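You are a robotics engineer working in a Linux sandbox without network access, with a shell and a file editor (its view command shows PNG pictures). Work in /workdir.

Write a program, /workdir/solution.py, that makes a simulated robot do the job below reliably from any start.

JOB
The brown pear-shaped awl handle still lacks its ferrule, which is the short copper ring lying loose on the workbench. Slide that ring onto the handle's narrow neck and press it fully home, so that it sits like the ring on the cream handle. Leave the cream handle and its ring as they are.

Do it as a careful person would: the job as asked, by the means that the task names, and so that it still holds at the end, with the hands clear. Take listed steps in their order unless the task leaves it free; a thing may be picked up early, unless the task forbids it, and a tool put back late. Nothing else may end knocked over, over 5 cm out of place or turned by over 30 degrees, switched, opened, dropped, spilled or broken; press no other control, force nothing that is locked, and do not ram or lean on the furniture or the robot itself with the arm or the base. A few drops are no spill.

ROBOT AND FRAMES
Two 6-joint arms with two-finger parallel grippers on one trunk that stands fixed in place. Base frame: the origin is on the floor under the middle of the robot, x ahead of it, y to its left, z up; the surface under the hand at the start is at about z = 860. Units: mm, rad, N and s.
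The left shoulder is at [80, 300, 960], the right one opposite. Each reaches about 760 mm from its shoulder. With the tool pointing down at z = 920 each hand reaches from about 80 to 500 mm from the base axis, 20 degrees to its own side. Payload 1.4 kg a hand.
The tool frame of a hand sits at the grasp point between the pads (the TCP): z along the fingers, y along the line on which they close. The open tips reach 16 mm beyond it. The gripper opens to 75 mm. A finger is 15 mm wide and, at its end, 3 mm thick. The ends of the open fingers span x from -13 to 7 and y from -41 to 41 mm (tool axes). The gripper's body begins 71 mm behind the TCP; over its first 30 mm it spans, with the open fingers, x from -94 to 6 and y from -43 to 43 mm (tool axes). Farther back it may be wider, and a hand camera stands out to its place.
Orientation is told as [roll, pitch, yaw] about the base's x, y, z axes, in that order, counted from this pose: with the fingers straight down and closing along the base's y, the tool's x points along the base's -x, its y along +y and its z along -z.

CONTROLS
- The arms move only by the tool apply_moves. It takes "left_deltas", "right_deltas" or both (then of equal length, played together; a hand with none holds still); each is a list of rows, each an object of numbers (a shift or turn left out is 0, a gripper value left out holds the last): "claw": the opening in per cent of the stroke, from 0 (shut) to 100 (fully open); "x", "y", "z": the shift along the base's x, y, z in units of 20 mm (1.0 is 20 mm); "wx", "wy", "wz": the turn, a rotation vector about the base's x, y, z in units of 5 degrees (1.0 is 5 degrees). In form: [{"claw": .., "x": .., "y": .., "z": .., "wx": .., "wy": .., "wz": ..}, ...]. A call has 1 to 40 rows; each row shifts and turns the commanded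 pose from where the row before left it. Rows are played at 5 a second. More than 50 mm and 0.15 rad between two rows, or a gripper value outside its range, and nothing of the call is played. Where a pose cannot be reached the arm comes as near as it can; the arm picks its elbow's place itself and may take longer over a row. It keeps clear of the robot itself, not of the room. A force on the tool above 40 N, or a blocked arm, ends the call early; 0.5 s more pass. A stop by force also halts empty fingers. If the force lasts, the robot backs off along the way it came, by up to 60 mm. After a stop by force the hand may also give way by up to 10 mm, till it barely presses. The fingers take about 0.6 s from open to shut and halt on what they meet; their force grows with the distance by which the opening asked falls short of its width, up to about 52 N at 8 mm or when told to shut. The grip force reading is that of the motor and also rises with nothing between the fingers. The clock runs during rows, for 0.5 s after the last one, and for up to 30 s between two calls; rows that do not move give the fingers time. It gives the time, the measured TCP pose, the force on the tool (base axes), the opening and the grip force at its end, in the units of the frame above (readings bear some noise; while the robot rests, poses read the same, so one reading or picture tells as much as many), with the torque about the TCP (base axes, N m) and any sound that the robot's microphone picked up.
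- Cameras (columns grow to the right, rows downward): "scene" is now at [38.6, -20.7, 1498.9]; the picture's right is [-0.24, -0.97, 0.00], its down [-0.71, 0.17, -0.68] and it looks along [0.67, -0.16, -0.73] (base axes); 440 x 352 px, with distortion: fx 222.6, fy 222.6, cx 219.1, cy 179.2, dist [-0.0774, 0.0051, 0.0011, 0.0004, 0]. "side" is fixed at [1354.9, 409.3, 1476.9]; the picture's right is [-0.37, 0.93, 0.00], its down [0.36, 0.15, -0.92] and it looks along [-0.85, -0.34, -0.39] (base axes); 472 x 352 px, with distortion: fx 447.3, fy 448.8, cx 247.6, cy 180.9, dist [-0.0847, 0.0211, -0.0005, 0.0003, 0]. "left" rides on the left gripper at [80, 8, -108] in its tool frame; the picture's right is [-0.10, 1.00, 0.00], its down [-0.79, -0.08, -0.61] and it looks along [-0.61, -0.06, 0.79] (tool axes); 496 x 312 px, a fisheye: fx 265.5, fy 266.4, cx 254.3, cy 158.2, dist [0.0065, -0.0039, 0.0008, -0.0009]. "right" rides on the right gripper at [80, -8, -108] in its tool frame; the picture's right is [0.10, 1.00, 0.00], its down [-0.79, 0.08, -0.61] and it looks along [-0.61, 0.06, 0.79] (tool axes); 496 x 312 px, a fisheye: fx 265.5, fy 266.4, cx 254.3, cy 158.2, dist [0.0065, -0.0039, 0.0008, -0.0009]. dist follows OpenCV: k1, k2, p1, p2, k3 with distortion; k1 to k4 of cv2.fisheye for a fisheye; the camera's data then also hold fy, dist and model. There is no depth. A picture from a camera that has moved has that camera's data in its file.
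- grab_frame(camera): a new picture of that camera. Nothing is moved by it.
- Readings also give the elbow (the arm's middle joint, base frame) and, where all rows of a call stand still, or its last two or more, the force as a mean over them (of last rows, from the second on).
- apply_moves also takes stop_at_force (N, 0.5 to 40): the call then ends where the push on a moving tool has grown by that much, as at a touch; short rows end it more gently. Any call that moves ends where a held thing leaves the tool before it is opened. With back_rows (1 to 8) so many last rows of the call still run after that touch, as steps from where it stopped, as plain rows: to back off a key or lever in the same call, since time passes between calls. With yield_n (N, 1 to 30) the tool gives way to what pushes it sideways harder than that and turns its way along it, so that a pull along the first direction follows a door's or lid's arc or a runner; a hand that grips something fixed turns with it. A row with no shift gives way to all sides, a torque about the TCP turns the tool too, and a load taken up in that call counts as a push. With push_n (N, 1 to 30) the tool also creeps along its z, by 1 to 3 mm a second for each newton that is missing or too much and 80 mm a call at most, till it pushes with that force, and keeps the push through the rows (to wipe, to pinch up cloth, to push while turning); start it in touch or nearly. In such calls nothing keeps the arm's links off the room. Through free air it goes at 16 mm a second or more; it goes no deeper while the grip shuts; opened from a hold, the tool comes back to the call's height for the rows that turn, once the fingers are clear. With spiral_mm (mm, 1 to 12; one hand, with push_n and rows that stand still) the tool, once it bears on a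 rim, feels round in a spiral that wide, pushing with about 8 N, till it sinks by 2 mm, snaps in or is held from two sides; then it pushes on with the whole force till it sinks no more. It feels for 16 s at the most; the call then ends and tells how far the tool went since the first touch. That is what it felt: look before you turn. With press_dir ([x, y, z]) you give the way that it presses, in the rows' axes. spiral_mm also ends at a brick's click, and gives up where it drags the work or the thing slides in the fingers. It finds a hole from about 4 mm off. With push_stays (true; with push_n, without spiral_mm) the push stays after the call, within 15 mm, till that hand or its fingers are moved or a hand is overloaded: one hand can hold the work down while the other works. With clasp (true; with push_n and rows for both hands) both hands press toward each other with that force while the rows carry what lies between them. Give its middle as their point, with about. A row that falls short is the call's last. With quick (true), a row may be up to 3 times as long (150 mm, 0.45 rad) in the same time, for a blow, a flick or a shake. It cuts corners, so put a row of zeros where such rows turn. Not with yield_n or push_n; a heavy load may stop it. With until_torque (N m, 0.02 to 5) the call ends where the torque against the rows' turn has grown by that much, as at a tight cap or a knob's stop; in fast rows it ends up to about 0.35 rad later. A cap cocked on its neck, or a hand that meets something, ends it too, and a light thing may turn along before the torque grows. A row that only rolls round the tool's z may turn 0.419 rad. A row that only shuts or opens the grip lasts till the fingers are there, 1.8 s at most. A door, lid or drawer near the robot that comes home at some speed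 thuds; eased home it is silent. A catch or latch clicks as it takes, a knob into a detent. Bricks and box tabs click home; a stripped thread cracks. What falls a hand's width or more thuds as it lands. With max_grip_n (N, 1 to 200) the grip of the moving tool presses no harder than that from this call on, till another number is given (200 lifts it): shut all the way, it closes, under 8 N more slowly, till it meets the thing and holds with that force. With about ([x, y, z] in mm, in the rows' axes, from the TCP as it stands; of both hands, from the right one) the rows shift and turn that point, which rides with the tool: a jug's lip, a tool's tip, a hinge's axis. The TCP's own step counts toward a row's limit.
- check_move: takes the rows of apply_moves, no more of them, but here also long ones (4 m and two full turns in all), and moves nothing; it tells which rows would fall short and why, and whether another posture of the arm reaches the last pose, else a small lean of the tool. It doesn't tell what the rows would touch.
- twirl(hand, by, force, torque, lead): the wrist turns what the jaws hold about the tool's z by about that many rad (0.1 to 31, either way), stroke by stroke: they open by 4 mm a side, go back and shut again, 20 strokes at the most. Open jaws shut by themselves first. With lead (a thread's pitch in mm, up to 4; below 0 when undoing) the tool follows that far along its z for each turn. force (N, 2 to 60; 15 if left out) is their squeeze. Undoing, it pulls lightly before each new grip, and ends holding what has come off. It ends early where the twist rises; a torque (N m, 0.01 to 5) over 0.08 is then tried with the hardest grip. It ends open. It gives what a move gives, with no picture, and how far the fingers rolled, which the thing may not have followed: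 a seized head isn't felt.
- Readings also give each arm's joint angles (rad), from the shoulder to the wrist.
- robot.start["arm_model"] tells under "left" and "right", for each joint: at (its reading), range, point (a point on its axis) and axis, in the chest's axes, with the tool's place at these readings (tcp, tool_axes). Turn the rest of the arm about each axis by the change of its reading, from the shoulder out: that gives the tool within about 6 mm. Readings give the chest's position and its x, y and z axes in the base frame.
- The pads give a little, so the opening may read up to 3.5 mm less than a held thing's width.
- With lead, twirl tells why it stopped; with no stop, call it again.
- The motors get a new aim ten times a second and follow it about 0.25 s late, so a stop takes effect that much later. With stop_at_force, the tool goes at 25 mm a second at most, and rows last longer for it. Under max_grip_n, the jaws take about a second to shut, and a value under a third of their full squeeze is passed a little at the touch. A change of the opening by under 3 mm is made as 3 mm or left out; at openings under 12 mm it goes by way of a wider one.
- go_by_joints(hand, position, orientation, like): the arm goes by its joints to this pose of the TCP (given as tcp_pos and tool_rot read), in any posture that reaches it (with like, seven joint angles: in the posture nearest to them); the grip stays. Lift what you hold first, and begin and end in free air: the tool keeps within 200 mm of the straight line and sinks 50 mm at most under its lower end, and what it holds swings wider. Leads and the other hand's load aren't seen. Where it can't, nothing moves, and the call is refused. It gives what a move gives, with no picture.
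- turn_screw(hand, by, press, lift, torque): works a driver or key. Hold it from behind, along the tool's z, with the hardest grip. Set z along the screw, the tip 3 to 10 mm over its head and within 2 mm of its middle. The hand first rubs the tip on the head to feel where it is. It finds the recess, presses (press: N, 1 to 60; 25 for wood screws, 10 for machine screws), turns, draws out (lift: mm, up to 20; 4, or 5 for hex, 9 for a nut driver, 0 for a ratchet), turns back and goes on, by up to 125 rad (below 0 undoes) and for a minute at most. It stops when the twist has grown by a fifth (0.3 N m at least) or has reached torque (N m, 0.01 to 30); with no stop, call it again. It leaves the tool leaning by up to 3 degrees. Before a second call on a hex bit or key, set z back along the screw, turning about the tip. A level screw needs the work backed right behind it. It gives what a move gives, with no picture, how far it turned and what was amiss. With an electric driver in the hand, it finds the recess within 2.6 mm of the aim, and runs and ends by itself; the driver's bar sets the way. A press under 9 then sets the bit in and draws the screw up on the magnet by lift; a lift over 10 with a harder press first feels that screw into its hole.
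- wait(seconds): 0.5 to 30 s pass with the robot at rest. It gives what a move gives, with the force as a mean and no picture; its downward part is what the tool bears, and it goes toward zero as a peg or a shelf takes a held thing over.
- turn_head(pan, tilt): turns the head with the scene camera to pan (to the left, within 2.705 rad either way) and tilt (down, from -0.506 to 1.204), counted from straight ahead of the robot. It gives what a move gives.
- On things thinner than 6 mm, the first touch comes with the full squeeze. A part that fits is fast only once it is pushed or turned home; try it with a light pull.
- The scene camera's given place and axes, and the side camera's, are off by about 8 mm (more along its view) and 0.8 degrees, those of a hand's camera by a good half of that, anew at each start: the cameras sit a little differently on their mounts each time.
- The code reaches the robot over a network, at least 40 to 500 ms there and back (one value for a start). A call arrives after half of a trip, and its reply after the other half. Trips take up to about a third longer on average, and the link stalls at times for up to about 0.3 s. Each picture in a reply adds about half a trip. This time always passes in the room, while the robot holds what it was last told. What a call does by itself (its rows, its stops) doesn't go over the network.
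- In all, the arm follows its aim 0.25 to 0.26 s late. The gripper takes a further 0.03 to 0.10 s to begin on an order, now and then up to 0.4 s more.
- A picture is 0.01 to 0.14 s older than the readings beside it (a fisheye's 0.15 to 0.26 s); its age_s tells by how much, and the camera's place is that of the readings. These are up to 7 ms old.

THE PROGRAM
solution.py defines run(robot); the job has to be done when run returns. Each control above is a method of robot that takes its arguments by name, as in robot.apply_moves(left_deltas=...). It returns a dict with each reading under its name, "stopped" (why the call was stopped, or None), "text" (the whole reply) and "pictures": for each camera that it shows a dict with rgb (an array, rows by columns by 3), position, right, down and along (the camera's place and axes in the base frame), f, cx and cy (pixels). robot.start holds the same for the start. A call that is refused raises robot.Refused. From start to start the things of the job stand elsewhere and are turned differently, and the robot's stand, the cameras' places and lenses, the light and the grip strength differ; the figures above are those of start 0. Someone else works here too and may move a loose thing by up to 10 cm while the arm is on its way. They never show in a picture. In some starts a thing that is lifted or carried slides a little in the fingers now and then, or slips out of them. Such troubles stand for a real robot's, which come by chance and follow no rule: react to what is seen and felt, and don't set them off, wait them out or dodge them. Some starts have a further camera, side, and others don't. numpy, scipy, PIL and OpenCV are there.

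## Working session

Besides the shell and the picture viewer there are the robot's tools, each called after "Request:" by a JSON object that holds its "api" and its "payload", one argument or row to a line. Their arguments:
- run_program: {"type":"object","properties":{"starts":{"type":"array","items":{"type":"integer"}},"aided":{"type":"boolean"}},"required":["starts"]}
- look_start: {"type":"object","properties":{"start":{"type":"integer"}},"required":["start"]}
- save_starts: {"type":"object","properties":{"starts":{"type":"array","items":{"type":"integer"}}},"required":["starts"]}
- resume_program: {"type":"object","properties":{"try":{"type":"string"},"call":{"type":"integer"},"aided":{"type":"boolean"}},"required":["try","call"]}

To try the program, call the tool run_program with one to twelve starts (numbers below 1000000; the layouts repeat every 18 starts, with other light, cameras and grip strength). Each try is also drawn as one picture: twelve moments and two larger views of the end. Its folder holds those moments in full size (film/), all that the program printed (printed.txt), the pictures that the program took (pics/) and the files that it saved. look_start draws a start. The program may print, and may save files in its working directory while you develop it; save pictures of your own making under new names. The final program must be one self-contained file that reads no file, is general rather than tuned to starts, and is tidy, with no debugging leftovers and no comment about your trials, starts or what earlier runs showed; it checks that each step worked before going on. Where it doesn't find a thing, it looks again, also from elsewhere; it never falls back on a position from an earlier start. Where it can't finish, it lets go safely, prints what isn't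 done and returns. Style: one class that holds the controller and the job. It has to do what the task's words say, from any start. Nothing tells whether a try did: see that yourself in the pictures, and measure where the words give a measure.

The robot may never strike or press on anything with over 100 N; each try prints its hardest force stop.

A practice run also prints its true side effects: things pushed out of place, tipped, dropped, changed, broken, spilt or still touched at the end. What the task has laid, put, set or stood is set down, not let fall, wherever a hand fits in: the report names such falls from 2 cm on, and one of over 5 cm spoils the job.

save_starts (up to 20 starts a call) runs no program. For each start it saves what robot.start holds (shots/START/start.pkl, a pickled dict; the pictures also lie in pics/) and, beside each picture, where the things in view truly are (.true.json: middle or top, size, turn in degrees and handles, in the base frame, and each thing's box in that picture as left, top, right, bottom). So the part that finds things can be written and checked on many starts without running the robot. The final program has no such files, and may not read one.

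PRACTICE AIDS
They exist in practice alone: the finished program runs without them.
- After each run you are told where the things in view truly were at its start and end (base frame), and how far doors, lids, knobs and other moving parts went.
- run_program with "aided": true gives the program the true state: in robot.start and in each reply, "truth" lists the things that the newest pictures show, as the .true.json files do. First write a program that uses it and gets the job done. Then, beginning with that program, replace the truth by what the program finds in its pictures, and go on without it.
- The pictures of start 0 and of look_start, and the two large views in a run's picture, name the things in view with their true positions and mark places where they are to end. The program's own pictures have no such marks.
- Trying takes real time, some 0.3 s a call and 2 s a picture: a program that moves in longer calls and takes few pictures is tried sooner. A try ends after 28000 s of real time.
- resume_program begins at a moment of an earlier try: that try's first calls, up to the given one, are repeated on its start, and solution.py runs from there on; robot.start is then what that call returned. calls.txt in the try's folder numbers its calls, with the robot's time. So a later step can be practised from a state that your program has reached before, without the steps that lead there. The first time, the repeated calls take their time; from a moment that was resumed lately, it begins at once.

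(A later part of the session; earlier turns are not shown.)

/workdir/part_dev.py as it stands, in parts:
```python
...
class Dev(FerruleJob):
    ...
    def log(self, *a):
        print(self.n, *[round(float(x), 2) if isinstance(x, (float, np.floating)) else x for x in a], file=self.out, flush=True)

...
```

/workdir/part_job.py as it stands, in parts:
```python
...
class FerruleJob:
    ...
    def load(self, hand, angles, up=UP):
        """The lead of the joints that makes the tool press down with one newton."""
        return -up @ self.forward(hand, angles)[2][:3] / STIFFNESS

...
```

```bash
cd /workdir && cat part_job.py
```

```text
# ---------------------------------------------------------------- the robot

HANDS = ("right", "left")
JOINTS = [0, 1, 3, 4, 5, 6]
STIFFNESS = np.array([80e3, 80e3, 80e3, 10e3, 10e3, 10e3])  # of the joints, N mm / rad
SLACK = np.array([4.5, 13, 9, 7, 5.5, 5]) / 1000            # lead that overcomes their friction, rad
FLEX = 0.07                                                 # give of the links beside that of the joints
STOP_PUSH = 3.0                                             # what is left of a hard push that was stopped
FINGERS_DOWN = np.diag([-1.0, 1.0, -1.0])
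TIP = np.array([6.2, 0.0, 15.9])                            # lowest corner of a tilted finger, tool axes
FINGER = [(16, -5, 1.5), (4, -13.5, 4.1), (-11, -24, 6.7),  # sections of a finger: z, least x, thickness
          (-26, -34, 12.8), (-41, -45, 19.2), (-62, -60, 29)]
STROKE = 75.0

# Distances from the shoulder: the farthest grips, how far out the camera still looks down into a
# ring between the fingers, and where the wrist can still press straight down.
RING_REACH, HANDLE_REACH, RING_SIGHT, PRESS_REACH, WORK_RADIUS = 670, 735, 622, 545, 505
PARKED, LOOKOUTS = -0.35, (0.0, -0.35, 0.3)                 # swings of a raised arm toward the middle, rad
FAR = 130.0                                                 # from where a hand closes in on a part
FLATTEST = 69.0                                             # tilt at which the camera just clears the bench
CLEARANCE = 10.0                                            # of the carried handle over the bench
HOVER = np.array([-4.5, 0, 5])                              # the ring from the neck's end: out, left, up
HOOKS = ((8, 4), (9, 6), (7, 3), (10, 4), (6, 5), (8, 8))   # the ring's lean in degrees, and its drag
RIM_Z = TOP_Z + 1.5                                         # of a ring that is on the neck but not home
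RING_GAP = 38.0                                             # the opening with which to go round the ring
RIM_GAP = 11.3                                              # and at which both tips bear on its rim
TOUCH, TOUCH_GIVE = 3, 2.0                                  # their push to try the rim, and their give then


class FerruleJob:
    """Drives the two soft arms by their cameras and fits the ferrule."""

    def __init__(self, robot):
        self.robot = robot
        self.reading = robot.start
        chest, chest_axes = np.array(robot.start["chest position"]), np.array(robot.start["chest axes"])
        self.arm = {}
        for hand in HANDS:
            model = robot.start["arm_model"][hand]
            self.arm[hand] = {
                "at": np.array(model["at"])[JOINTS],
                "range": np.array(model["range"])[JOINTS],
                "axes": unit(np.array(model["axis"])[JOINTS] @ chest_axes),
                "points": np.array(model["point"])[JOINTS] @ chest_axes + chest,
                "tcp": np.array(model["tcp"]) @ chest_axes + chest,
                "tool": Rot.from_matrix((np.array(model["tool_axes"]) @ chest_axes).T).as_matrix()}
        self.aim = {hand: self.angles(hand) for hand in HANDS}  # the command, as joint angles
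        self.doubt = {hand: 1.0 for hand in HANDS}              # its variance, beside that of one move
        self.mount = {}                                         # the hands' cameras, in tool axes
        self.plumb = {hand: UP for hand in HANDS}               # the vertical as read, in bearings
        self.fitter, self.helper = HANDS
        self.held = None      # the ring's pose in the fitter's tool axes
        self.spot = None      # where the ring was first picked up
        self.misses = []      # where a ring was seen from afar but not from near
        self.handle = None    # where the handle was last seen or stood
        self.home = None      # where the handle stood before it was carried
        self.carrier = None   # and the hand that took it from there
        self.ring_on = False
        self.offered = False  # whether the ring has been brought to the neck
        self.rims = []        # where its rim has been seen or felt there
        self.snapped = False

    # ------------------------------------------------------------ kinematics

    def forward(self, hand, angles):
        """Tool position, rotation and Jacobian at the joint angles."""
        arm = self.arm[hand]
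        rotation, shift, axes, points = np.eye(3), np.zeros(3), [], []
        for axis, point, angle in zip(arm["axes"], arm["points"], angles - arm["at"]):
            axes.append(rotation @ axis)
            points.append(rotation @ point + shift)
            joint = turn(axis * angle)
            shift, rotation = shift + rotation @ (point - joint @ point), rotation @ joint
        position = rotation @ arm["tcp"] + shift
        return position, rotation @ arm["tool"], np.hstack([np.cross(axes, position - points), axes]).T

    def inverse(self, hand, position, rotation, angles):
        """The joint angles nearest to a tool pose, and by how much they miss it."""
        weight = np.array([1, 1, 1, 200, 200, 200])
        for _ in range(40):
            at, turned, jacobian = self.forward(hand, angles)
            miss = np.r_[position - at, turn_between(turned, rotation)] * weight
            if np.linalg.norm(miss) < 1e-3:
                break
            jacobian = jacobian * weight[:, None]
            step = np.linalg.solve(jacobian.T @ jacobian + 50 * np.eye(6), jacobian.T @ miss)
            angles = np.clip(angles + step / max(1, np.abs(step).max() / 0.3), *self.arm[hand]["range"].T)
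        return angles, np.linalg.norm(miss)

    def pose(self, hand):
        rotation = Rot.from_euler("xyz", self.reading[hand + "_tool_rot"]).as_matrix()
        return np.array(self.reading[hand + "_tcp_pos"]), rotation @ FINGERS_DOWN

    def angles(self, hand):
        return self.inverse(hand, *self.pose(hand), np.array(self.reading[hand + "_joint angles"])[JOINTS])[0]

    def tips(self, hand):
        position, rotation = self.pose(hand)
        return position + rotation @ TIP

    def opening(self, hand):
        return self.reading[hand + "_grip_width"]

    def radius(self, hand, place):
        return np.linalg.norm((place - self.arm[hand]["points"][0])[..., :2], axis=-1)

    def bearings(self, hand, place, up=UP):
        """The ways out from the shoulder, to the left and up at a place."""
        left = unit(np.cross(up, (place - self.arm[hand]["points"][0]) * [1, 1, 0]))
        return np.array([np.cross(left, up), left, up])

    def posture(self, hand, place, tilt, up=UP):
        """The tool's rotation with the fingers tilted outward from straight down by so many degrees."""
        return self.bearings(hand, place, up).T @ turn([0, -np.radians(tilt), 0]) @ FINGERS_DOWN

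    def least_tilt(self, hand, place, tilts, up=UP, spare=20):
        """The first of the tilts with which the hand reaches a place with some to spare, or the last."""
        beyond = place + spare * self.bearings(hand, place)[0]
        for tilt in tilts:
            if self.inverse(hand, beyond, self.posture(hand, place, tilt, up), self.arm[hand]["at"])[1] < 0.5:
                return tilt
        return tilts[-1]

    # ------------------------------------------------------------ motion

    def play(self, hand, aims, opening=None):
        """Lead the commanded pose through joint aims. Tells whether that ran to its end."""
        poses = [self.forward(hand, q)[:2] for q in (self.aim[hand], *aims)]
        rows = []
        for (start, before), (end, after) in zip(poses, poses[1:]):
            step = np.r_[(end - start) / 20, np.degrees(turn_between(before, after)) / 5]
            parts = int(max(np.linalg.norm(step[:3]) / 2.4, np.linalg.norm(step[3:]) / 1.6)) + 1
            rows += [dict(zip(("x", "y", "z", "wx", "wy", "wz"), (step / parts).tolist()))] * parts
        rows.append({"x": 0})
        if opening is not None:
            rows[0] = dict(rows[0], claw=100 * opening / STROKE)
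        for first in range(0, len(rows), 40):
            self.reading = self.robot.apply_moves(**{hand + "_deltas": rows[first:first + 40]})
            self.snapped |= "snap" in self.reading["text"]
            if self.reading["stopped"]:
                self.reset_aim(hand)
                return False
        self.aim[hand] = aims[-1]
        return True

    def reset_aim(self, hand):
        """After a call that ended early, the command is about where the arm has got to."""
        self.aim[hand], self.doubt[hand] = self.angles(hand), 10.0

    def grip(self, hand, opening):
        self.reading = self.robot.apply_moves(**{hand + "_deltas": [{"claw": 100 * opening / STROKE}, {"x": 0}]})

    def load(self, hand, angles, up=UP):
        """The lead of the joints that makes the tool press down with one newton."""
        return -up @ self.forward(hand, angles)[2][:3] / STIFFNESS

    def move(self, hand, position, rotation=None, opening=None, push=0.0, touching=False, pace=30):
        """Go straight to a pose, each joint led by its slack, pressing down with push on the way.
        Tells whether the hand got there, or was stopped or kept away by the other arm."""
        start, before = self.pose(hand)
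        swing = np.zeros(3) if rotation is None else turn_between(before, rotation)
        count = int(max(np.linalg.norm(position - start), 300 * np.linalg.norm(swing)) / pace) + 2
        shares = np.linspace(0, 1, count + 1)
        shares -= 0.1 * np.sin(2 * np.pi * shares)
        path = [self.angles(hand)]
        for share in shares[1:]:
            place = start + share * (position - start)
            path.append(self.inverse(hand, place, turn(share * swing) @ before, path[-1])[0])
        ways = np.diff(path, axis=0) / np.diff(shares)[:, None]
        ways = np.vstack([ways, ways[-1]])
        aims = [q + SLACK * np.tanh(way / 0.002) + push * self.load(hand, q) for q, way in zip(path, ways)]
        if not self.play(hand, aims, opening):
            return False
        if np.linalg.norm(self.forward(hand, path[-1])[0] - self.pose(hand)[0]) > 25:
            self.reset_aim(hand)
            return False
        self.doubt[hand] += 0.01 + np.linalg.norm(position - start) / 600
        if not touching:
            now = self.angles(hand)
            moved = (np.abs(ways[-1]) > 0.004) & (np.abs(now - path[0]) > 0.002)
            self.doubt[hand] /= 1 + self.doubt[hand]
            self.aim[hand] = self.aim[hand] - self.doubt[hand] * moved * (path[-1] - now)
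        return True

    def shift(self, hand, step, **options):
        return self.move(hand, self.pose(hand)[0] + step, **options)

    def back_off(self, hand, distance):
        """Draw the fingers back along themselves."""
        self.shift(hand, -distance * self.pose(hand)[1][:, 2])

    def bear_lightly(self, hand, up):
        """Ease off what the hand rests on till it begins to rise, then bear down with a newton or so."""
        start, angles = self.pose(hand)[0], self.angles(hand)
        rate = np.linalg.solve(self.forward(hand, angles)[2], np.r_[up, 0, 0, 0])
        for rise in np.arange(-1.6, 4, 0.45):
            self.play(hand, [angles + SLACK * np.tanh(rate / 0.0005) + rise * rate])
            if (self.pose(hand)[0] - start) @ up > 0.25:
                break
        angles = self.angles(hand)
        load = self.load(hand, angles, up)
        self.play(hand, [angles + SLACK * np.tanh(load / 0.001) + push * load for push in (0.5, 1.0, 1.5)])

    def clear(self, hand):
        """Lift the hand above all that stands on the bench."""
        position = self.pose(hand)[0]
        rise = BENCH_Z + TOP_Z + 50 - position[2]
        if rise > 0:
            self.shift(hand, [-0.4 * rise, 0, rise] @ self.bearings(hand, position))

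    def raise_arm(self, hand, swing=PARKED):
        """Hold the hand high and near its shoulder, from where it overlooks the bench."""
        azimuth = (0.4 + swing) * (1 if hand == "right" else -1)
        place = self.arm[hand]["points"][0] + 400 * np.array([np.cos(azimuth), np.sin(azimuth), 0])
        place[2] = BENCH_Z + 220
        self.clear(hand)
        if np.linalg.norm(place - self.pose(hand)[0]) > 25:
            self.move(hand, place, self.posture(hand, place, 24), STROKE, pace=40)

    # ------------------------------------------------------------ seeing

    def picture(self, hand):
        pic = self.robot.grab_frame(camera=hand)["pictures"][hand]
        return dict(pic, image=pic["rgb"].astype(np.float32))

    def calibrate(self, hand):
        """Measure how the hand's camera sits, against its nearly shut and its open fingers."""
        pics, openings = [], []
        for opening in (14.0, STROKE):
            self.grip(hand, opening)
            pic, (position, rotation) = self.picture(hand), self.pose(hand)
            pics.append({**pic, **moved(pic, rotation.T, -position @ rotation)})
            openings.append(self.opening(hand))
        self.mount[hand] = fit_mount(pics, openings)

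    def look(self, hand):
        """A picture from the hand's camera, with its border, the gripper and a held ring masked."""
        position, rotation = self.pose(hand)
        pic = {**self.picture(hand), **moved(self.mount[hand], rotation, position)}
        pic["mask"] = np.ones(pic["image"].shape[:2], np.float32)
        pic["mask"][4:int(project(pic, position + rotation @ [-47, 0, -44])[1]), 4:-4] = 0
        for side in (1, -1):
            for sections in zip(FINGER, FINGER[1:]):
                corners = [[x, side * (self.opening(hand) / 2 + y), z] for z, back, thickness in sections
                           for x, y in ((back, 0), (6.8, 0), (6.8, thickness))]
                cover(pic, position + corners @ rotation.T)
        if self.holds_ring(hand):
            self.measure_held_ring(pic, hand)
            ring, axis = self.ring_in_hand(hand)
            angle = np.arange(12)[:, None] * np.pi / 6
            across, along = axes_seen(pic, ring, axis)[2:]
            circle = ring + (RING_R + 0.3) * (np.cos(angle) * across + np.sin(angle) * along)
            cover(pic, np.vstack([circle, circle + RING_H * axis]))
        return pic

    def holds_ring(self, hand):
        return hand == self.fitter and self.held is not None and 12 < self.opening(hand) < 17.5

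    def holds_handle(self):
        return 15 < self.opening(self.helper) < 26

    def ring_in_hand(self, hand):
        position, rotation = self.pose(hand)
        return position + rotation @ self.held[0], rotation @ self.held[1]

    def measure_held_ring(self, pic, hand):
        """Follow the ring if it has slid in the fingers."""
        position, rotation = self.pose(hand)
        foot, axis = self.ring_in_hand(hand)
        tops = cone(pic, foot + RING_H * axis, 3.5, 0.4, (1,))
        likeliest = tops[ring_score(pic, tops, axis).argmax()] - RING_H * axis
        guesses = [foot, likeliest] if np.linalg.norm(likeliest - foot) > 1.0 else [foot]
        fits = [fit_ring(pic, guess, axis, doubt=(0.05, 2.0)) for guess in guesses]
< truncated lines 275-570 >
....linalg.norm((seen[0] - goal)[:2]) < 22

    def bring_handle(self, goal):
        """Stand the handle at the goal, taking it anew as often as needed. Tells whether it is there."""
        for k in range(6):
            found = self.take_handle(goal) if self.radius(self.helper, self.handle) < HANDLE_REACH else None
            if found is None and k > 0:  # the hand with the ring may be in the way
                self.lay_ring_down()
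                self.raise_arm(self.fitter)
            if found is None and not self.find_handle():
                break
            if found is not None and self.carry_handle(*found, goal):
                return True
        return False

    # ------------------------------------------------------------ fitting the ring

    def slide_on(self):
        """Hook the leaning ring's low edge on the neck, then right it so that it drops on.
        Gives the handle's foot once the ring is on the neck, or None."""
        hand = self.fitter
        top = self.handle * [1, 1, 0] + (BENCH_Z + TOP_Z) * UP
        up = self.plumb[hand] @ self.bearings(hand, top)
        ways = self.bearings(hand, top, up)
        farther = 2.0  # than the camera judges the handle to be; the ring's touch on the neck tells more

        def bring(place, lean, **options):
            rotation = self.posture(hand, top, self.ring_tilt() + lean, up)
            self.move(hand, place - rotation @ self.held[0], rotation, **options)

        def offset(end):
            return ways @ (self.ring_in_hand(hand)[0] - end)

        def neck_end(degrees=0.0, doubt=0.5):
            pic = self.look(hand)
            sight = unit(top - pic["position"])
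            seen = self.see_handle(pic, top - farther * sight - TOP_Z * up, up, degrees, doubt)
            if seen is None or not self.holds_ring(hand):
                raise LookupError
            return seen[0] + TOP_Z * seen[1] + farther * sight

        def hook(lean, drag, aside):
            bring(top + [drag, aside, -1.2] @ ways, lean, touching=True, pace=3)
            self.note("dragged", offset(top))
            self.bear_lightly(hand, up)
            self.note("pushed", offset(top))
            bring(top + righting - 4 * up, -4, push=1.5, touching=True, pace=10)
            end = neck_end(3.0, 2.0)
            self.note("righted", offset(end), lean, drag)
            if -9 < offset(end)[2] < -4:
                bring(end - 11 * up, 0, push=2.0, touching=True, pace=6)
                end = neck_end(3.0, 2.0)
                self.note("deeper", offset(end))
            return end

        try:
            ring = self.ring_in_hand(hand)[0]
            rise = max(0, top[2] + 35 - ring[2])
            self.carry_ring(ring + [-0.8 * rise, 0, rise] @ self.bearings(hand, ring))
            bring(top + [-65, 0, 45] @ ways, 0, pace=20)
            top = neck_end(15.0)
            ways = self.bearings(hand, top, up)
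            bring(top + [-35, 0, 28] @ ways, 0, pace=20)
            top = neck_end(5.0)
            bring(top + [-12, 0, 14] @ ways, 0, pace=15)
            top = upright = neck_end(3.0)
            bring(top + [-10, 0, 12] @ ways, HOOKS[0][0], pace=15)
            top = neck_end(3.0)
            righting = upright - top
            self.note("righting", ways @ righting)
            for lean, drag in 2 * HOOKS:
                for k in range(5):
                    bring(top + HOVER @ ways, lean, pace=10)
                    top = neck_end()
                    self.note("at", offset(top))
                    if np.all(np.abs(offset(top) - HOVER) < [2, 1.6 + 0.2 * k, 3.5]):
                        break
                aside = offset(top)[1]
                bring(top + [HOVER[0], aside, -2.2] @ ways, lean, touching=True, pace=4)
                self.note("touched", offset(top)[2])
                nearer = offset(top)[2] - 0.5
                if nearer < 2.5:
                    end = hook(lean, drag, aside)
                    foot, (out, left, height) = end - TOP_Z * up, offset(end)
                    if height < -6 and np.hypot(out, left) < 5.5 and wears_ring(self.look(hand), foot, up):
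                        return foot
                    nearer = 1.7 * (height - 1) if height > -6 else np.clip(out, -5, 5)
                farther = np.clip(farther - nearer, -8, 13)
                self.note("farther", farther)
                self.shift(hand, max(10 - offset(top)[2], 7) * up, touching=True, pace=8)
                bring(top + [-10, 0, 12] @ ways, lean, pace=15)
                top = neck_end(3.0)
            self.back_off(hand, 40)
            self.lay_ring_down()
        except LookupError:
            pass
        return None

    def ring_on_neck(self):
        """Look from near whether a ring that left the fingers has stayed on the neck."""
        hand = self.fitter
        top = self.handle * [1, 1, 0] + (BENCH_Z + TOP_Z) * UP
        self.clear(hand)
        self.move(hand, top + [-55, 0, 45] @ self.bearings(hand, top), self.posture(hand, top, 34), STROKE)
        pic = self.look(hand)
        seen = self.see_handle(pic, top - TOP_Z * UP, UP, 15.0)
        if seen is None or not wears_ring(pic, *seen):
            return False
        self.handle = seen[0]
        return True

    # ------------------------------------------------------------ pressing the ring

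    def hover(self, up, height):
        """Hold the nearly shut fingertips so high over the ring on the neck and measure it again.
        Gives the neck's recess in it, or None if they are not both seen."""
        hand = self.fitter
        rim, ways = self.handle + RIM_Z * up, self.bearings(hand, self.handle, up)
        rotation = self.posture(hand, rim, self.least_tilt(hand, rim + 30 * UP, range(22, 50, 2), spare=35), up)
        if self.opening(hand) > 14:
            self.move(hand, rim + [-15, 0, 40] @ ways - rotation @ TIP, rotation)
            self.grip(hand, RIM_GAP)
        self.move(hand, rim + height * up - rotation @ TIP, rotation, pace=15)
        pic = self.look(hand)
        seen = self.see_handle(pic, self.handle, up, 8.0 if height > 10 else 3.0, 0.5)
        ring = seen and wears_ring(pic, *seen) and fit_rim(pic, seen[0] + RIM_Z * seen[1], up)
        self.note("rim", ring)
        if not ring:
            return None
        self.rims.append(ring[0])
        self.handle = level_with(pic, ring[0], np.mean(self.rims, 0), up) - RIM_Z * up
        return ring[1]

    def stand_over_ring(self, up):
        """Bring the fingertips just over the rim. Gives their offset from its middle, or None."""
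        hand = self.fitter
        for height in (9, 4, 4, 4, 4, 4):
            if self.hover(up, height) is None:
                return None
            miss = self.bearings(hand, self.handle, up) @ (self.tips(hand) - self.handle) - RIM_Z * UP
            self.note("over", miss)
            if miss[2] < 7 and abs(miss[0]) < 1.5 and abs(miss[1]) < 0.7:
                break
        return miss

    def offset_on_rim(self, up):
        """How far out and to the left of the rim's middle the fingertips bear on it, or None.
        As they touch it, their height tells its distance far better than its size does."""
        hand = self.fitter
        pic, tips = self.look(hand), self.tips(hand)
        ring = fit_rim(pic, tips, up)
        if ring is None:
            return None
        middle = level_with(pic, ring[0], tips, up)
        self.rims = 20 * [middle + TOUCH_GIVE * up]
        return self.bearings(hand, tips, up)[:2] @ (tips - middle)

    def press(self, miss, up, force, window):
        """Stand the fingertips lightly on the rim. If they bear within a window round its middle,
        press straight down, leading each joint by what it gives. Gives their offset there, or None
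        if they slid off."""
        hand = self.fitter
        ways = self.bearings(hand, self.handle, up)
        self.shift(hand, [-miss[0], 0, -miss[2] - 1.0] @ ways, touching=True, pace=4)
        start, rotation = self.pose(hand)
        angles = self.angles(hand)
        jacobian, load = self.forward(hand, angles)[2], self.load(hand, angles, up)
        aim, now, offset = angles + SLACK * np.tanh(load / 0.001), 0, None
        forces = [TOUCH, 8, 13, force, 13, 5, 0]
        while forces:
            then = forces.pop(0)
            drift = (start + FLEX * now * jacobian[:3] @ load - self.pose(hand)[0]) * [1, 1, 0]
            drift *= max(0, 1 - 2.0 / (np.linalg.norm(drift) + 1e-6))
            change = (1 + FLEX) * (then - now) * load + 0.7 * np.linalg.solve(jacobian, np.r_[drift, 0, 0, 0])
            parts = 3 + abs(then - now) // 4
            if not self.play(hand, [aim + change * (k + 1) / parts for k in range(parts)]):
                self.aim[hand] = self.aim[hand] + STOP_PUSH * load
                break
            aim, now = aim + change, then
            self.note("press", now, self.bearings(hand, start, up) @ (self.pose(hand)[0] - start))
            if (start - self.pose(hand)[0]) @ up > 4 + now * (0.45 if now < 15 else 0.9):
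                offset = None
            elif now == TOUCH:
                offset = self.offset_on_rim(up)
                self.note("landed", offset)
            if offset is None or np.any(np.abs(offset) > window):
                forces = [less for less in (13, 5, 0) if less < now]
        self.move(hand, start + 12 * up, rotation, pace=8)
        return offset

    # ------------------------------------------------------------ the job
    # Each step gives what held it up, or None.

    def locate_handle(self):
        if self.holds_ring(self.fitter):
            self.hold_ring_aside()
            if self.find_handle():
                return None
        self.lay_ring_down()
        self.raise_arm(self.fitter)
        return None if self.find_handle() else "the brown handle was not found standing"

    def strain(self, fitter, helper, ring):
        """By how much a share of the work overtaxes the hands' reach, the room between them or
        the room beside the handle on the way to the ring."""
        out, left, _ = self.bearings(fitter, ring) @ (self.handle - ring)
        return max(self.radius(fitter, ring) - RING_REACH + 20, self.radius(helper, self.handle) - HANDLE_REACH,
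                   110 - self.beside(fitter, ring)[1], 70 - abs(left) if out < 10 else -np.inf)

    def fetch_ring(self):
        """Find the ring, share the work out between the hands and pick the ring up."""
        self.raise_arm(self.helper)
        if self.holds_ring(self.fitter):
            return None
        if self.offered and not self.ring_on and self.radius(self.fitter, self.handle) < PRESS_REACH + 60:
            self.ring_on = self.ring_on_neck()
        if self.ring_on:
            return None
        ring, seer = self.search(self.find_rings, self.fitter)
        if ring is None:
            return "the loose ring was not found"
        if self.strain(self.helper, self.fitter, ring) < self.strain(self.fitter, self.helper, ring) - 25:
            self.fitter, self.helper = self.helper, self.fitter
        self.raise_arm(self.helper)
        if seer != self.fitter:
            ring = self.search(self.find_rings, self.fitter)[0]
            self.raise_arm(self.helper)
        if ring is None or self.radius(self.fitter, ring) > RING_REACH + 20:
            return "the ring is out of reach"
        return None if self.take_ring(ring) else "the ring was not picked up"

    def fetch_handle(self):
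        """Have the helper stand the handle where the fitter can work on it."""
        goal = self.work_place(self.spot)
        if np.linalg.norm((goal - self.handle)[:2]) < 30:
            return None
        if self.holds_ring(self.fitter):
            self.hold_ring_aside()
        brought = self.bring_handle(goal)
        self.raise_arm(self.helper)
        return None if brought else "the handle was not brought within reach"

    def put_ring_on(self):
        hand = self.fitter
        if self.ring_on:
            return None
        if not self.holds_ring(hand):
            return "the ring is no longer in the fingers"
        self.offered, self.snapped = True, False
        foot = self.slide_on()
        if foot is None:
            self.shift(hand, 20 * UP, touching=True, pace=8)
            self.back_off(hand, 40)
            return "the ring did not go onto the neck"
        self.play(hand, [self.angles(hand)])
        self.grip(hand, 32)
        self.back_off(hand, 40)
        self.held, self.handle, self.ring_on = None, foot, True
        return None

    def press_home(self):
        """Press the ring down, harder each time, till it is heard to snap home."""
        up = self.plumb[self.fitter] @ self.bearings(self.fitter, self.handle)
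        self.rims, forces = [], [26, 31, 36]
        for k in range(12):
            recess = self.hover(up, 20)
            self.note("recess", recess or 0)
            if recess is None or self.snapped or not forces:
                break
            miss = self.stand_over_ring(up)
            window = np.array([2.5, 0.9]) * (1 + 0.1 * k)
            offset = None if miss is None else self.press(miss, up, forces[0], window)
            if offset is None:
                self.rims = []
            elif np.all(np.abs(offset) <= window):
                forces.pop(0)
        self.ring_on = recess is not None
        if not self.ring_on:
            return "the ring was not seen on the standing handle"
        return None if self.snapped or recess < 0.7 else "the ring was not pressed home"

    def fit_ferrule(self):
        """Go through the steps, and after a setback take them up again from what is found."""
        for hand in HANDS:
            self.raise_arm(hand)
            self.calibrate(hand)
        for _ in range(8):
            trouble = (self.locate_handle() or self.fetch_ring() or self.fetch_handle()
                       or self.put_ring_on() or self.press_home())
            self.note("trouble", trouble)
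            if trouble is None:
                break
        return trouble

    def return_handle(self):
        self.lay_ring_down()
        for hand in HANDS:
            self.raise_arm(hand)
        if self.home is None:
            return None
        if self.carrier != self.helper:
            self.fitter, self.helper = self.helper, self.fitter
        return None if self.bring_handle(self.home) else "the handle does not stand in its place"

    def run(self):
        try:
            troubles = [self.fit_ferrule(), self.return_handle()]
        except self.robot.Refused as refusal:
            troubles = [f"the robot refused a call ({refusal})"]
            self.lay_ring_down()
            if self.holds_handle():
                self.set_down(self.helper, self.pose(self.helper)[0], STROKE)
        for hand in HANDS:
            self.raise_arm(hand)
        print(f"Not done: {'; '.join(filter(None, troubles))}." if any(troubles) else "The ring is pressed home.")
```

```bash
cd /workdir && cat t_clad.py; echo ------; cat t_clad2.py; echo -----; cat build.py; echo ----; cat exp30.py; echo ----; cat part_dev.py
```

```text
import glob,pickle,numpy as np
from t_hfit import prep
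from part_vision import *
rows=[]
for f in sorted(glob.glob('runs/0[34]*/data.pkl')):
    try: D=pickle.load(open(f,'rb'))
    except Exception: continue
    for d in D:
        ft=[x for x in d.get('fits',[]) if x[0]=='handle']
        T=d['T']
        if not ft or len(T)<4 or ft[0][3]<0.15 or T['htilt']>12: continue
        if not d['tag'].startswith(('put_ring_on','press_home','fetch_ring')): continue
        p=prep(d);foot,axis=ft[0][1:3]
        if np.linalg.norm(foot+75*axis-p['position'])>240 or np.linalg.norm((foot-T['handle'])[:2])>45: continue
        o=T['ring']-T['handle']-[0,0,47];lat=np.hypot(*o[:2])
        if lat<3.5 and o[2]<-9.5: k=1
        elif o[2]>0 or lat>8.5: k=0
        else: continue
        away, side = axes_seen(p, foot, axis)[2:]
        neck=np.array([[foot + z * axis + y * side - 7 * away for y in (-5,-3.5,-1.8,0,1.8,3.5,5)] for z in (68,70,72,74,76)])
        body=np.array([foot + z * axis - 10 * away for z in range(25, 56, 5)])
        waist=np.array([foot + z * axis + y*side - 10 * away for z in (52,56,60,63) for y in (-5,0,5)])
        rows.append(dict(k=k,run=f[5:-9],n=d['n'],cam=d['cam'],neck=sample(p['image'],project(p,neck)),body=sample(p['image'],project(p,body)),waist=sample(p['image'],project(p,waist)),beside=lat>8.5 and lat<14 and o[2]<-5))
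pickle.dump(rows,open('clad.pkl','wb'));print(len(rows),sum(r['k'] for r in rows))
------
import pickle,numpy as np
np.set_printoptions(suppress=True,precision=2,linewidth=200)
R=pickle.load(open('clad.pkl','rb'));k=np.array([r['k'] for r in R]);left=np.array([r['cam']=='left' for r in R])
med=lambda a:np.median(a.reshape(-1,3),0)
for ref in ('body','waist'):
  X=np.array([np.log((med(r['neck'][1:,[1,3,5]])+5)/(med(r[ref])+5)) for r in R])
  for w in ([1,-2,0],[1,-1.6,0],[1,-1.3,0],[1,-1,0],[1,-1.5,.5],[1,-1,-.3],[1,-.5,-.5],[1,-2,.7]):
    v=X@w;a,b=np.sort(v[k==1]),np.sort(v[k==0])[::-1]
    print(ref,w,'clad',a[[0,2,5,20,len(a)//2]],'bare',b[[0,2,5,20,len(b)//2]])
-----
import sys,re
vision,job=open('part_vision.py').read(),open('part_job.py').read()
if len(sys.argv)>1:
    text=vision+job+open('part_dev.py').read()+open(sys.argv[1]).read()
else:
    text=vision.rstrip('\n')+'\n\n'+re.sub(r'(?m)^ *self\.note\(.*\n','',job)+'\n\ndef run(robot):\n    FerruleJob(robot).run()\n'
open('solution.py','w').write(text)
compile(text,'solution.py','exec')
print(len(text.split('\n')),'lines')
----


def run(robot):
    s = Dev(robot); s.guarded(Dev.run)
----

import pickle, traceback
np.set_printoptions(suppress=True, precision=1, linewidth=220)


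class Dev(FerruleJob):
    REPEAT = 0
    SPY = False

    def __init__(self, robot):
        super().__init__(robot)
        self.out, self.D, self.T, self.tag, self.n = open("log.txt", "w"), [], {}, "", 0
        self.stats = []
        self.upd(robot.start)
        grab, moves = robot.grab_frame, robot.apply_moves

        class Proxy:
            start, Refused = robot.start, robot.Refused

            def grab_frame(_, **k):
                r = grab(**k); self.n += 1; self.upd(r); return r

            def apply_moves(_, **k):
                r = moves(**k); self.n += 1
                odd = [l for l in r["text"].split("\n") if "sound" in l or "heard" in l]
                short = [l for l in r["text"].split("\n") if "as far as" in l or "short by" in l]
                if short: self.log("SHORT", short); self.stats.append("SHORT(%s@%d)" % (self.tag, self.n))
                if r["stopped"]: self.stats.append("STOP(%s@%d)" % (self.tag, self.n))
                if r["stopped"] or odd: self.log("STOP", r["stopped"], odd, {k: v for k, v in r.items() if "heard" in k or "sound" in k})
                return r
        self.robot = Proxy()
        for name in ("locate_handle", "fetch_ring", "fetch_handle", "put_ring_on", "press_home", "return_handle", "take_ring", "draw_ring_in", "take_handle", "carry_handle", "search", "lay_ring_down"):
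            self.wrap(name)

    def wrap(self, name):
        f = getattr(self, name)

        def g(*a, **k):
            self.log("==", name); old, self.tag = self.tag, name
            r = f(*a, **k)
            self.tag = old; self.log("== end", name, r, "t", self.reading["t"])
            return r
        setattr(self, name, g)

    def upd(self, r):
        for t in r.get("truth", []):
            if t["name"] == "walnut awl handle": self.T.update(handle=np.array(t["centre"]), htilt=t["tilt"])
            if t["name"] == "copper ferrule" and t["centre"][0] < 790: self.T.update(ring=np.array(t["centre"]), rtilt=t["tilt"])

    def log(self, *a):
        print(self.n, *[round(float(x), 2) if isinstance(x, (float, np.floating)) else x for x in a], file=self.out, flush=True)

    def note(self, what, *a):
        T = self.T if len(self.T) == 4 else None
        if what == "righted": self.stats.append("%d/%d:%d" % (a[1], a[2], a[0][2]))
        if what == "trouble" and a[0]: self.stats.append(a[0])
        if what in ("ring", "handle"):
            if self.D: self.D[-1].setdefault("fits", []).append((what, *a[:3]))
            a = (a[0], np.degrees(a[1][:2]), *a[2:])
            if T: a = (*a, "true", T[what], T[what[0] + "tilt"])
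        if what in ("ring?", "handle?") and T: a = (*a, "off", a[0] - T[what[:-1]] + [0, 0, 7 if what == "ring?" else 40])
        if what == "held": a = (a[0], np.degrees(np.arctan2(-a[1][0], -a[1][2])), a[2])
        if what in ("at", "dragged", "eased", "pushed", "righted", "deeper", "over", "recess") and T: a = (*a, "true", self.bearings(self.fitter, T["handle"]) @ (T["ring"] - T["handle"] - [0, 0, 47]), T["handle"], T["htilt"], T["rtilt"])
        if what == "carried": a = (*a, self.opening(self.helper), self.pose(self.helper)[0], *((T["handle"], T["htilt"]) if T else ()))
        if what == "felt": self.stats.append("F%.0f" % a[0][0])
        if what == "touched": self.stats.append("t%.1f" % a[0])
        if what == "gripped": self.stats.append("G")
        if what == "recess": self.stats.append("r%.1f" % a[0])
        if what == "landed": self.stats.append("L?" if a[0] is None else "L%.1f,%.1f" % tuple(a[0]))
        if what == "landed" and T: a = (*a, T["htilt"], T["rtilt"])
        if what in ("ring?", "handle?") and a[-3 if T else -1] < -1.5: return
        self.log(what, *a)

    def look(self, hand):
        pic = super().look(hand)
        keep = {k: v for k, v in pic.items() if k not in ("image", "mask")}
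        self.D.append(dict(tag=self.tag + str(self.n), cam=hand, pic=keep, mask=pic["mask"] > .5, T=dict(self.T), pose=self.pose(hand), width=self.opening(hand), n=self.n, held=self.held))
        return pic

    def move(self, hand, position, rotation=None, *a, **k):
        p0 = self.pose(hand)[0]
        ok = super().move(hand, position, rotation, *a, **k)
        B = self.bearings(hand, p0)
        self.log("   mv", hand, B @ (position - p0), "err", B @ (self.pose(hand)[0] - position), "" if rotation is None else np.degrees(B @ turn_between(rotation, self.pose(hand)[1])), "r %d z %d w %.1f" % (self.radius(hand, position), position[2], self.opening(hand)))
        return ok

    def guarded(self, job):
        try:
            job(self)
        except Exception:
            self.log(traceback.format_exc()); print(traceback.format_exc()[-400:])
        print(*self.stats)
        pickle.dump(self.D, open("data.pkl", "wb"))
```

```bash
cd /workdir && sed -n 272,575p part_job.py
```

```text
        likeliest = tops[ring_score(pic, tops, axis).argmax()] - RING_H * axis
        guesses = [foot, likeliest] if np.linalg.norm(likeliest - foot) > 1.0 else [foot]
        fits = [fit_ring(pic, guess, axis, doubt=(0.05, 2.0)) for guess in guesses]
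        foot, axis, quality, _ = max(fits, key=lambda fit: fit[2])
        change = (foot - position) @ rotation - self.held[0]
        self.note("held", (foot - position) @ rotation, axis @ rotation, quality)
        if quality > 0.85 and abs(change[1] + self.held[0][1]) < 3:
            share = 0.4 if np.linalg.norm(change) < 1.5 else 1.0
            self.held = (self.held[0] + change * [share, 0.2, share],
                         unit(self.held[1] + 0.4 * (axis @ rotation * [1, 0, 1] - self.held[1])))

    def see_ring(self, pic, foot, up, degrees, felt=False):
        """The pose of a ring that stands within some degrees of where it is expected, or None.
        Its distance is kept if it has been felt, or if its size would change that too much."""
        top = foot + RING_H * up
        distance = np.linalg.norm(top - pic["position"])
        tops = cone(pic, top, degrees, 1.0, (0.88, 1, 1.14))
        tops = tops[~hidden(pic, tops)]
        best, found = 0.84, None
        for place, score in peaks(unit(tops - pic["position"]) * distance, ring_score(pic, tops, up), 3, 5):
            if score < 0.03 or best > 0.955:
                break
            guess = pic["position"] + 0.92 * place - RING_H * up  # from too near, it shrinks onto the outline
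            foot, axis = fit_ring(pic, guess, up, rounds=5)[:2]
            foot, axis, quality, _ = fit_ring(pic, foot + RING_H / 2 * (axis - up), up)
            self.note("ring", foot, axis, quality, score)
            if quality > best and abs(foot[2] - BENCH_Z) < 45 and axis[2] > np.cos(np.radians(16)):
                best, found = quality, (foot, axis)
        if found is not None:
            sight = found[0] + RING_H * found[1] - pic["position"]
            self.note("size", np.linalg.norm(sight) - distance)
            if felt or abs(np.linalg.norm(sight) - distance) > degrees ** 2 / 2:
                foot = pic["position"] + unit(sight) * distance - RING_H * up
                found = fit_ring(pic, foot, up, doubt=(0.05, 1.5))[:2]
                self.note("kept", found[0], np.degrees(found[1][:2]))
        return found

    def neck(self):
        return RING_R if self.ring_on else NECK_R

    def see_handle(self, pic, foot, up, degrees, doubt=4.0):
        """The pose of the handle if it stands within some degrees of where it is expected, or None."""
        def fit(guess, rough=True):
            place, axis, quality = fit_handle(pic, guess, up, self.neck(), doubt, rough)
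            return place, axis, quality - max(0, mottle(pic, place, axis) - 0.06)

        fits = [fit(foot)]
        if degrees > 2:
            feet = cone(pic, foot + 40 * up, degrees, 2.0, (0.87, 1, 1.15)) - 40 * up
            fits += [fit(guess) for guess, _ in peaks(feet, handle_score(pic, feet, up), 3, 12)]
        if max(quality for _, _, quality in fits) < 0.22:  # before wood of its own colour only its edges show
            feet = cone(pic, foot + 40 * up, max(degrees, 1.5), 1 + degrees / 10, (0.94, 1, 1.06)) - 40 * up
            fits += [fit(guess, False) for guess, _ in peaks(feet, outline_score(pic, feet, up, self.neck()), 4, 8)]
        foot, axis, quality = max(fits, key=lambda fit: fit[2])
        self.note("handle", foot, axis, quality)
        return (foot, axis) if quality > 0.145 else None

    def within_reach(self, places, reach):
        return np.minimum(*(self.radius(hand, places) for hand in HANDS)) < reach

    def find_rings(self, pic):
        """Feet of what may be the loose ring, each with a merit: hopeless below 0, sure above 1."""
        tops = level(pic, BENCH_Z + RING_H, 0.7)
        tops = tops[~hidden(pic, tops) & self.within_reach(tops, RING_REACH + 40)]
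        for top, score in peaks(tops, ring_score(pic, tops, UP), 4, 30):
            foot, _, quality, _ = fit_ring(pic, top - RING_H * UP, UP, rounds=6)
            merit = (score - 0.1 - max(0, 0.9 - quality) - 0.01 * max(0, abs(foot[2] - BENCH_Z) - 30)) / 0.32
            self.note("ring?", foot, score, quality, merit)
            misses = sum(np.linalg.norm(foot - miss) < 40 for miss in self.misses)
            yield merit / (1 + misses) - 0.1 * misses, foot

    def find_handles(self, pic):
        """Feet of what may be the brown handle, each with a merit: hopeless below 0, sure above 1."""
        feet = level(pic, BENCH_Z + 40, 2.5) - 40 * UP
        feet = feet[~hidden(pic, feet + 30 * UP) & self.within_reach(feet, HANDLE_REACH + 60)]
        for place, score in peaks(feet, handle_score(pic, feet, UP), 6, 40):
            foot, axis, quality = fit_handle(pic, place, UP, self.neck(), 2.0)
            doubts = 1.5 * max(0, 0.08 - brownness(pic, foot, axis)) + 0.005 * max(0, abs(foot[2] - BENCH_Z) - 30)
            self.note("handle?", foot, score, quality, brownness(pic, foot, axis), (quality + score - doubts - 0.15) / 0.14)
            if self.within_reach(foot, HANDLE_REACH + 20):
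                yield (quality + score - doubts - 0.15) / 0.14, foot

    def search(self, find, first):
        """Look over the bench from one place after another, with the first hand and then the
        other if that is free, till a find is sure. Gives the best find and the hand that saw it."""
        best, found = 0.0, (None, None)
        for hand in [first] + [hand for hand in HANDS if hand != first and not self.holds_ring(hand)]:
            for swing in LOOKOUTS:
                self.raise_arm(hand, swing)
                for merit, foot in find(self.look(hand)):
                    if merit > best:
                        best, found = merit, (foot, hand)
                if best > 1:
                    break
            if best < 1 or hand != first:
                self.raise_arm(hand)
            if best > 0.5:
                break
        return found

    def find_handle(self):
        foot = self.search(self.find_handles, self.helper)[0]
        self.handle = self.handle if foot is None else foot
        return foot is not None

    # ------------------------------------------------------------ picking up and setting down

    def approach(self, hand, see, foot, up, grasp, opening, tolerance, back=FAR):
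        """Close in on a part along the fingers from so far back, measuring it at each step. Gives its
        pose, or None if it is lost from sight. grasp(foot, up) is the hand's pose at the part."""
        for k in range(12):
            goal, rotation = grasp(foot, up)
            if not self.move(hand, goal - back * rotation[:, 2], rotation, opening):
                break
            seen = see(self.look(hand), foot, up, 10.0 if back == FAR else 5.0 if back > 22 else 3.0)
            if seen is None:
                break
            foot, up = seen[0], unit(2 * (1 - back / FAR) * up + seen[1])
            position, rotation = self.pose(hand)
            miss = grasp(foot, up)[0] - position
            self.note("miss", self.bearings(hand, foot, up) @ miss)
            if np.linalg.norm(self.bearings(hand, foot, up) @ miss / tolerance) < 1 + 0.04 * k:
                return foot, up
            astray, ahead = np.hypot(*(miss @ rotation)[:2]), miss @ rotation[:, 2]
            back = np.clip(ahead, 45, FAR) if astray > 8 + 0.2 * ahead else 0.0 if ahead < 22 else 0.36 * ahead
        self.back_off(hand, max(10, 100 - back))
        return None

    def lower(self, hand, place):
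        """Lower the hand at a place till it, or what it holds, stands on the bench."""
        rotation = self.pose(hand)[1]
        for _ in range(10):
            height = self.pose(hand)[0][2]
            self.move(hand, np.r_[place[:2], height - 9], rotation, touching=True, pace=5)
            self.note("lowered", self.pose(hand)[0][2] - height, self.pose(hand)[0][2] - place[2])
            if height - self.pose(hand)[0][2] < 3.5:
                break

    def set_down(self, hand, place, opening):
        """Stand what the hand holds on the bench, let go and draw back. Gives where the hand let go."""
        self.lower(hand, place)
        position = self.pose(hand)[0]
        self.shift(hand, 1.0 * UP, touching=True)
        self.grip(hand, opening)
        self.back_off(hand, 100)
        return position

    def work_place(self, ring):
        """Where the handle is to stand for the fitting: where it is if the fitter can press there,
        or else on the bare bench where the ring lay, as far in as is needed."""
        if self.radius(self.fitter, self.handle) < PRESS_REACH:
            return self.handle
        inward = np.clip(self.radius(self.fitter, ring) - WORK_RADIUS, 0, 85)
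        return ring - inward * self.bearings(self.fitter, ring)[0]

    def feel_ring(self, foot, up):
        """Rest the fingertips on the bench beside the ring: their height tells its distance better
        than its size, which a faint rim or a glare falsifies. Gives its pose, or None."""
        hand = self.fitter
        self.lower(hand, self.pose(hand)[0])
        pic = self.look(hand)
        seen = self.see_ring(pic, foot, up, 5.0)
        if seen is None:
            self.back_off(hand, 100)
            return None
        top = level_with(pic, seen[0] + RING_H * seen[1], self.tips(hand) + RING_H * up, up)
        self.note("felt", self.bearings(hand, foot, up) @ (top - RING_H * up - foot), top - RING_H * up)
        return top - RING_H * up, up

    def draw_ring_in(self, foot, up):
        """Pinch a far ring roughly and stand it nearer. Gives where it should be now."""
        hand = self.fitter
        step = (RING_SIGHT - 60 - self.radius(hand, foot)) * self.bearings(hand, foot)[0]
        self.shift(hand, foot + [3, 0, 8] @ self.bearings(hand, foot, up) - self.tips(hand))
        self.lower(hand, self.pose(hand)[0])
        self.shift(hand, 1.0 * UP, touching=True)
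        self.grip(hand, 0)
        self.shift(hand, step + 10 * UP, pace=10)
        self.set_down(hand, self.pose(hand)[0], RING_GAP)
        return foot + step

    def take_ring(self, foot):
        """Grip the ring by its upper part, so that its lower end stays free, and lift it."""
        hand = self.fitter
        work = self.work_place(foot if self.spot is None else self.spot)
        least = self.least_tilt(hand, np.r_[work[:2], BENCH_Z + TOP_Z + 22], range(26, 45), spare=35) + 4

        def grasp(foot, up, offset):
            rotation = self.posture(hand, foot, self.least_tilt(hand, foot + 20 * up, range(least, 50), up, 15), up)
            return foot + offset @ self.bearings(hand, foot, up) - rotation @ TIP, rotation

        over, at = partial(grasp, offset=[-11, 0, 13]), partial(grasp, offset=[-3.2, 0, 4])
        see_felt = partial(self.see_ring, felt=True)
        found = self.approach(hand, self.see_ring, foot, UP, over, RING_GAP, [9, 3, 9])
        if found and self.radius(hand, found[0]) > RING_SIGHT:
            found = self.approach(hand, self.see_ring, self.draw_ring_in(*found), UP, over, RING_GAP, [9, 3, 9])
        for _ in range(3):
            felt = found and self.feel_ring(*found)
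            settled = felt is None or np.linalg.norm((felt[0] - found[0])[:2]) < 5
            found = felt and self.approach(hand, see_felt, *felt, at, RING_GAP, [2.5, 2.5, 1.6], 0)
            if settled:
                break
        if found is None:
            self.misses.append(foot)
            return False
        foot, up = found
        position, rotation = self.pose(hand)
        self.held = (foot - position) @ rotation * [1, 0, 1], unit(up @ rotation * [1, 0, 1])
        self.plumb[hand] = self.bearings(hand, foot) @ up
        self.spot = foot if self.spot is None else self.spot
        self.grip(hand, 0)
        if not self.holds_ring(hand):
            self.held = None
            self.grip(hand, RING_GAP)
        self.shift(hand, 20 * up, pace=10)
        return self.holds_ring(hand)

    def carry_ring(self, place):
        """Bring the held ring upright to a place."""
        hand = self.fitter
        up = self.plumb[hand] @ self.bearings(hand, place)
        rotation = self.posture(hand, place, self.ring_tilt(), up)
        self.move(hand, place - rotation @ self.held[0], rotation, pace=15)

    def ring_tilt(self):
        """The tilt of the fingers at which the held ring is upright."""
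        return np.degrees(np.arctan2(-self.held[1][0], -self.held[1][2]))

    def beside(self, hand, spot):
        """Where a hand waits with the ring from a spot, and how far that is from the handle."""
        aside = spot + [-25, 125 if hand == "left" else -125, 0] @ self.bearings(hand, spot)
        return aside, np.linalg.norm((aside - self.handle)[:2])

    def hold_ring_aside(self):
        """Hold the ring low over the bench beside its spot, away from the helper and the handle."""
        hand = self.fitter
        aside, room = self.beside(hand, self.spot)
        if room < 90:
            aside = self.spot
        height = self.ring_in_hand(hand)[0][2]
        if height > aside[2] + 35:
            self.carry_ring(np.r_[aside[:2], height])
        self.carry_ring(aside + 20 * UP)

    def lay_ring_down(self):
        if self.holds_ring(self.fitter):
            self.hold_ring_aside()
            self.set_down(self.fitter, self.pose(self.fitter)[0], RING_GAP)
        self.held = None

    def take_handle(self, goal):
        """Grip the handle by its waist, with fingers tilted so that they also reach the goal.
        Gives its pose, or None."""
        hand = self.helper
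        farthest = max(self.handle, goal, key=lambda place: self.radius(hand, place))
        tilt = self.least_tilt(hand, np.r_[farthest[:2], BENCH_Z + TOP_Z], range(48, 70, 2), spare=35)

        def grasp(foot, up):
            out = self.bearings(hand, foot)[0]
            allowed = min(tilt, FLATTEST - np.degrees(up @ out))
            return foot + WAIST_Z * up + 3 * out, self.posture(hand, foot, allowed, unit(up - (up @ out) * out))

        found = self.approach(hand, self.see_handle, self.handle, UP, grasp, STROKE, [3.5, 2, 2.5])
        if found is not None:
            self.grip(hand, 0)
            self.note("gripped", self.opening(hand))
            if self.home is None:
                self.home, self.carrier = found[0], hand
        return found

    def carry_handle(self, foot, up, goal):
        """Carry the gripped handle low and slowly toward the goal, watching it in the fingers, and
        stand it down: there, or as soon as it slides. Tells whether it stands at the goal."""
        hand = self.helper
        start, rotation = self.pose(hand)
        waist, axis, heights = (foot + WAIST_Z * up - start) @ rotation, up @ rotation, []
        way = (goal - foot) * [1, 1, 0]
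        for share in np.linspace(0, 1, int(np.linalg.norm(way) / 60) + 2):
            place = start + share * way
            turned = self.bearings(hand, place).T @ self.bearings(hand, start) @ rotation
            if not (self.holds_handle() and self.move(hand, place + CLEARANCE * UP, turned, pace=7)):
                break
            position, turned = self.pose(hand)
            expected = position + turned @ (waist - WAIST_Z * axis)
            seen = self.see_handle(self.look(hand), expected, turned @ axis, 3.5, 2.0)
            if seen is not None:
                heights.append(seen[0][2] - position[2])
                self.note("carried", heights[-1])
                if heights[-1] < heights[0] - 4:
                    break
        position = self.pose(hand)[0]
        if self.holds_handle():
            position = self.set_down(hand, place if np.linalg.norm(place - position) < 20 else position, STROKE)
        else:
            self.grip(hand, STROKE)
            self.back_off(hand, 100)
        self.handle = foot + (position - start) * [1, 1, 0]
        seen = self.see_handle(self.look(hand), self.handle, up, 8.0)
        return seen is not None and np.linalg.norm((seen[0] - goal)[:2]) < 22

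    def bring_handle(self, goal):
        """Stand the handle at the goal, taking it anew as often as needed. Tells whether it is there."""
        for k in range(6):
            found = self.take_handle(goal) if self.radius(self.helper, self.handle) < HANDLE_REACH else None
```

```bash
cd /workdir && cat > t_clad3.py <<'E'
import pickle,numpy as np
np.set_printoptions(suppress=True,precision=2,linewidth=200)
R=pickle.load(open('clad.pkl','rb'));k=np.array([r['k'] for r in R]);left=np.array([r['cam']=='left' for r in R]);bes=np.array([r['beside'] for r in R])
med=lambda a:np.median(a.reshape(-1,3),0)
Xb=np.array([np.log((med(r['neck'][1:,[1,3,5]])+5)/(med(r['body'])+5)) for r in R])
Xw=np.array([np.log((med(r['neck'][1:,[1,3,5]])+5)/(med(r['waist'])+5)) for r in R])
old=Xb@[1,-2,0];vb=Xb@[1,-1,0];vw=Xw@[1,-1,0]
print('n',len(R),k.sum(),bes.sum(),left.sum())
print('bare top');
for i in np.argsort(-np.where(k==0,vw,-9))[:22]: print(R[i]['run'],R[i]['n'],R[i]['cam'],'bes',bes[i],'old %.2f body %.2f waist %.2f'%(old[i],vb[i],vw[i]))
print('clad low')
for i in np.argsort(np.where(k==1,vw,9))[:14]: print(R[i]['run'],R[i]['n'],R[i]['cam'],'old %.2f body %.2f waist %.2f'%(old[i],vb[i],vw[i]))
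print('beside')
for i in np.where(bes)[0]: print(R[i]['run'],R[i]['n'],R[i]['cam'],'old %.2f body %.2f waist %.2f'%(old[i],vb[i],vw[i]))
E
python3 t_clad3.py
```

```text
n 1194 599 11 281
bare top
043_start325 117 right bes False old 1.65 body 0.66 waist 0.61
038_start302 56 right bes False old 1.56 body 0.51 waist 0.45
047_start320 60 right bes False old 1.41 body 0.45 waist 0.43
030_start104 54 right bes False old 1.50 body 0.47 waist 0.42
046_start99991 65 right bes False old 1.30 body 0.49 waist 0.42
038_start303 56 right bes False old 1.40 body 0.47 waist 0.42
043_start321 62 right bes False old 1.33 body 0.45 waist 0.41
038_start306 57 right bes False old 1.21 body 0.48 waist 0.40
030_start109 54 right bes False old 1.25 body 0.42 waist 0.39
043_start320 63 right bes False old 1.25 body 0.35 waist 0.33
030_start105 55 right bes False old 1.26 body 0.37 waist 0.32
041_start311 65 right bes False old 0.98 body 0.27 waist 0.28
047_start99991 65 right bes False old 0.92 body 0.30 waist 0.26
038_start307 61 right bes False old 0.95 body 0.35 waist 0.25
030_start102 174 right bes False old 1.07 body 0.34 waist 0.23
046_start99991 123 right bes False old 0.65 body 0.14 waist 0.13
030_start100 52 right bes False old 0.67 body 0.19 waist 0.12
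039_start301 425 left bes False old 0.66 body 0.16 waist 0.10
046_start99991 92 right bes True old 0.57 body 0.12 waist 0.09
043_start325 125 right bes False old 0.75 body 0.13 waist 0.09
047_start99991 77 right bes False old 0.68 body 0.13 waist 0.09
039_start301 427 left bes False old 0.64 body 0.14 waist 0.08
clad low
049_start99991 624 left old 0.71 body 0.20 waist 0.16
049_start99991 649 left old 0.69 body 0.22 waist 0.16
049_start99991 448 left old 0.76 body 0.24 waist 0.18
049_start99991 436 left old 0.78 body 0.25 waist 0.18
049_start99991 307 left old 0.61 body 0.23 waist 0.18
049_start99991 512 left old 0.71 body 0.24 waist 0.18
049_start99991 817 left old 0.66 body 0.25 waist 0.19
049_start99991 702 left old 0.74 body 0.22 waist 0.19
049_start99991 494 left old 0.75 body 0.28 waist 0.20
049_start99991 825 left old 0.79 body 0.25 waist 0.20
049_start99991 791 left old 0.76 body 0.24 waist 0.20
049_start99991 736 left old 0.78 body 0.25 waist 0.20
049_start99991 807 left old 0.80 body 0.25 waist 0.21
049_start99991 552 left old 0.78 body 0.25 waist 0.21
beside
046_start99991 79 right old 0.50 body 0.09 waist -0.06
046_start99991 81 right old 0.43 body 0.07 waist -0.00
046_start99991 92 right old 0.57 body 0.12 waist 0.09
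046_start99991 94 right old 0.33 body 0.04 waist -0.01
046_start99991 105 right old 0.46 body 0.09 waist -0.00
046_start99991 107 right old 0.35 body 0.05 waist -0.03
046_start99991 118 right old 0.32 body 0.07 waist -0.05
046_start99991 120 right old 0.42 body 0.05 waist 0.00
046_start99991 133 right old 0.50 body 0.11 waist 0.02
046_start99991 135 right old 0.31 body 0.03 waist -0.04
048_start99991 165 left old 0.34 body 0.08 waist 0.01
```

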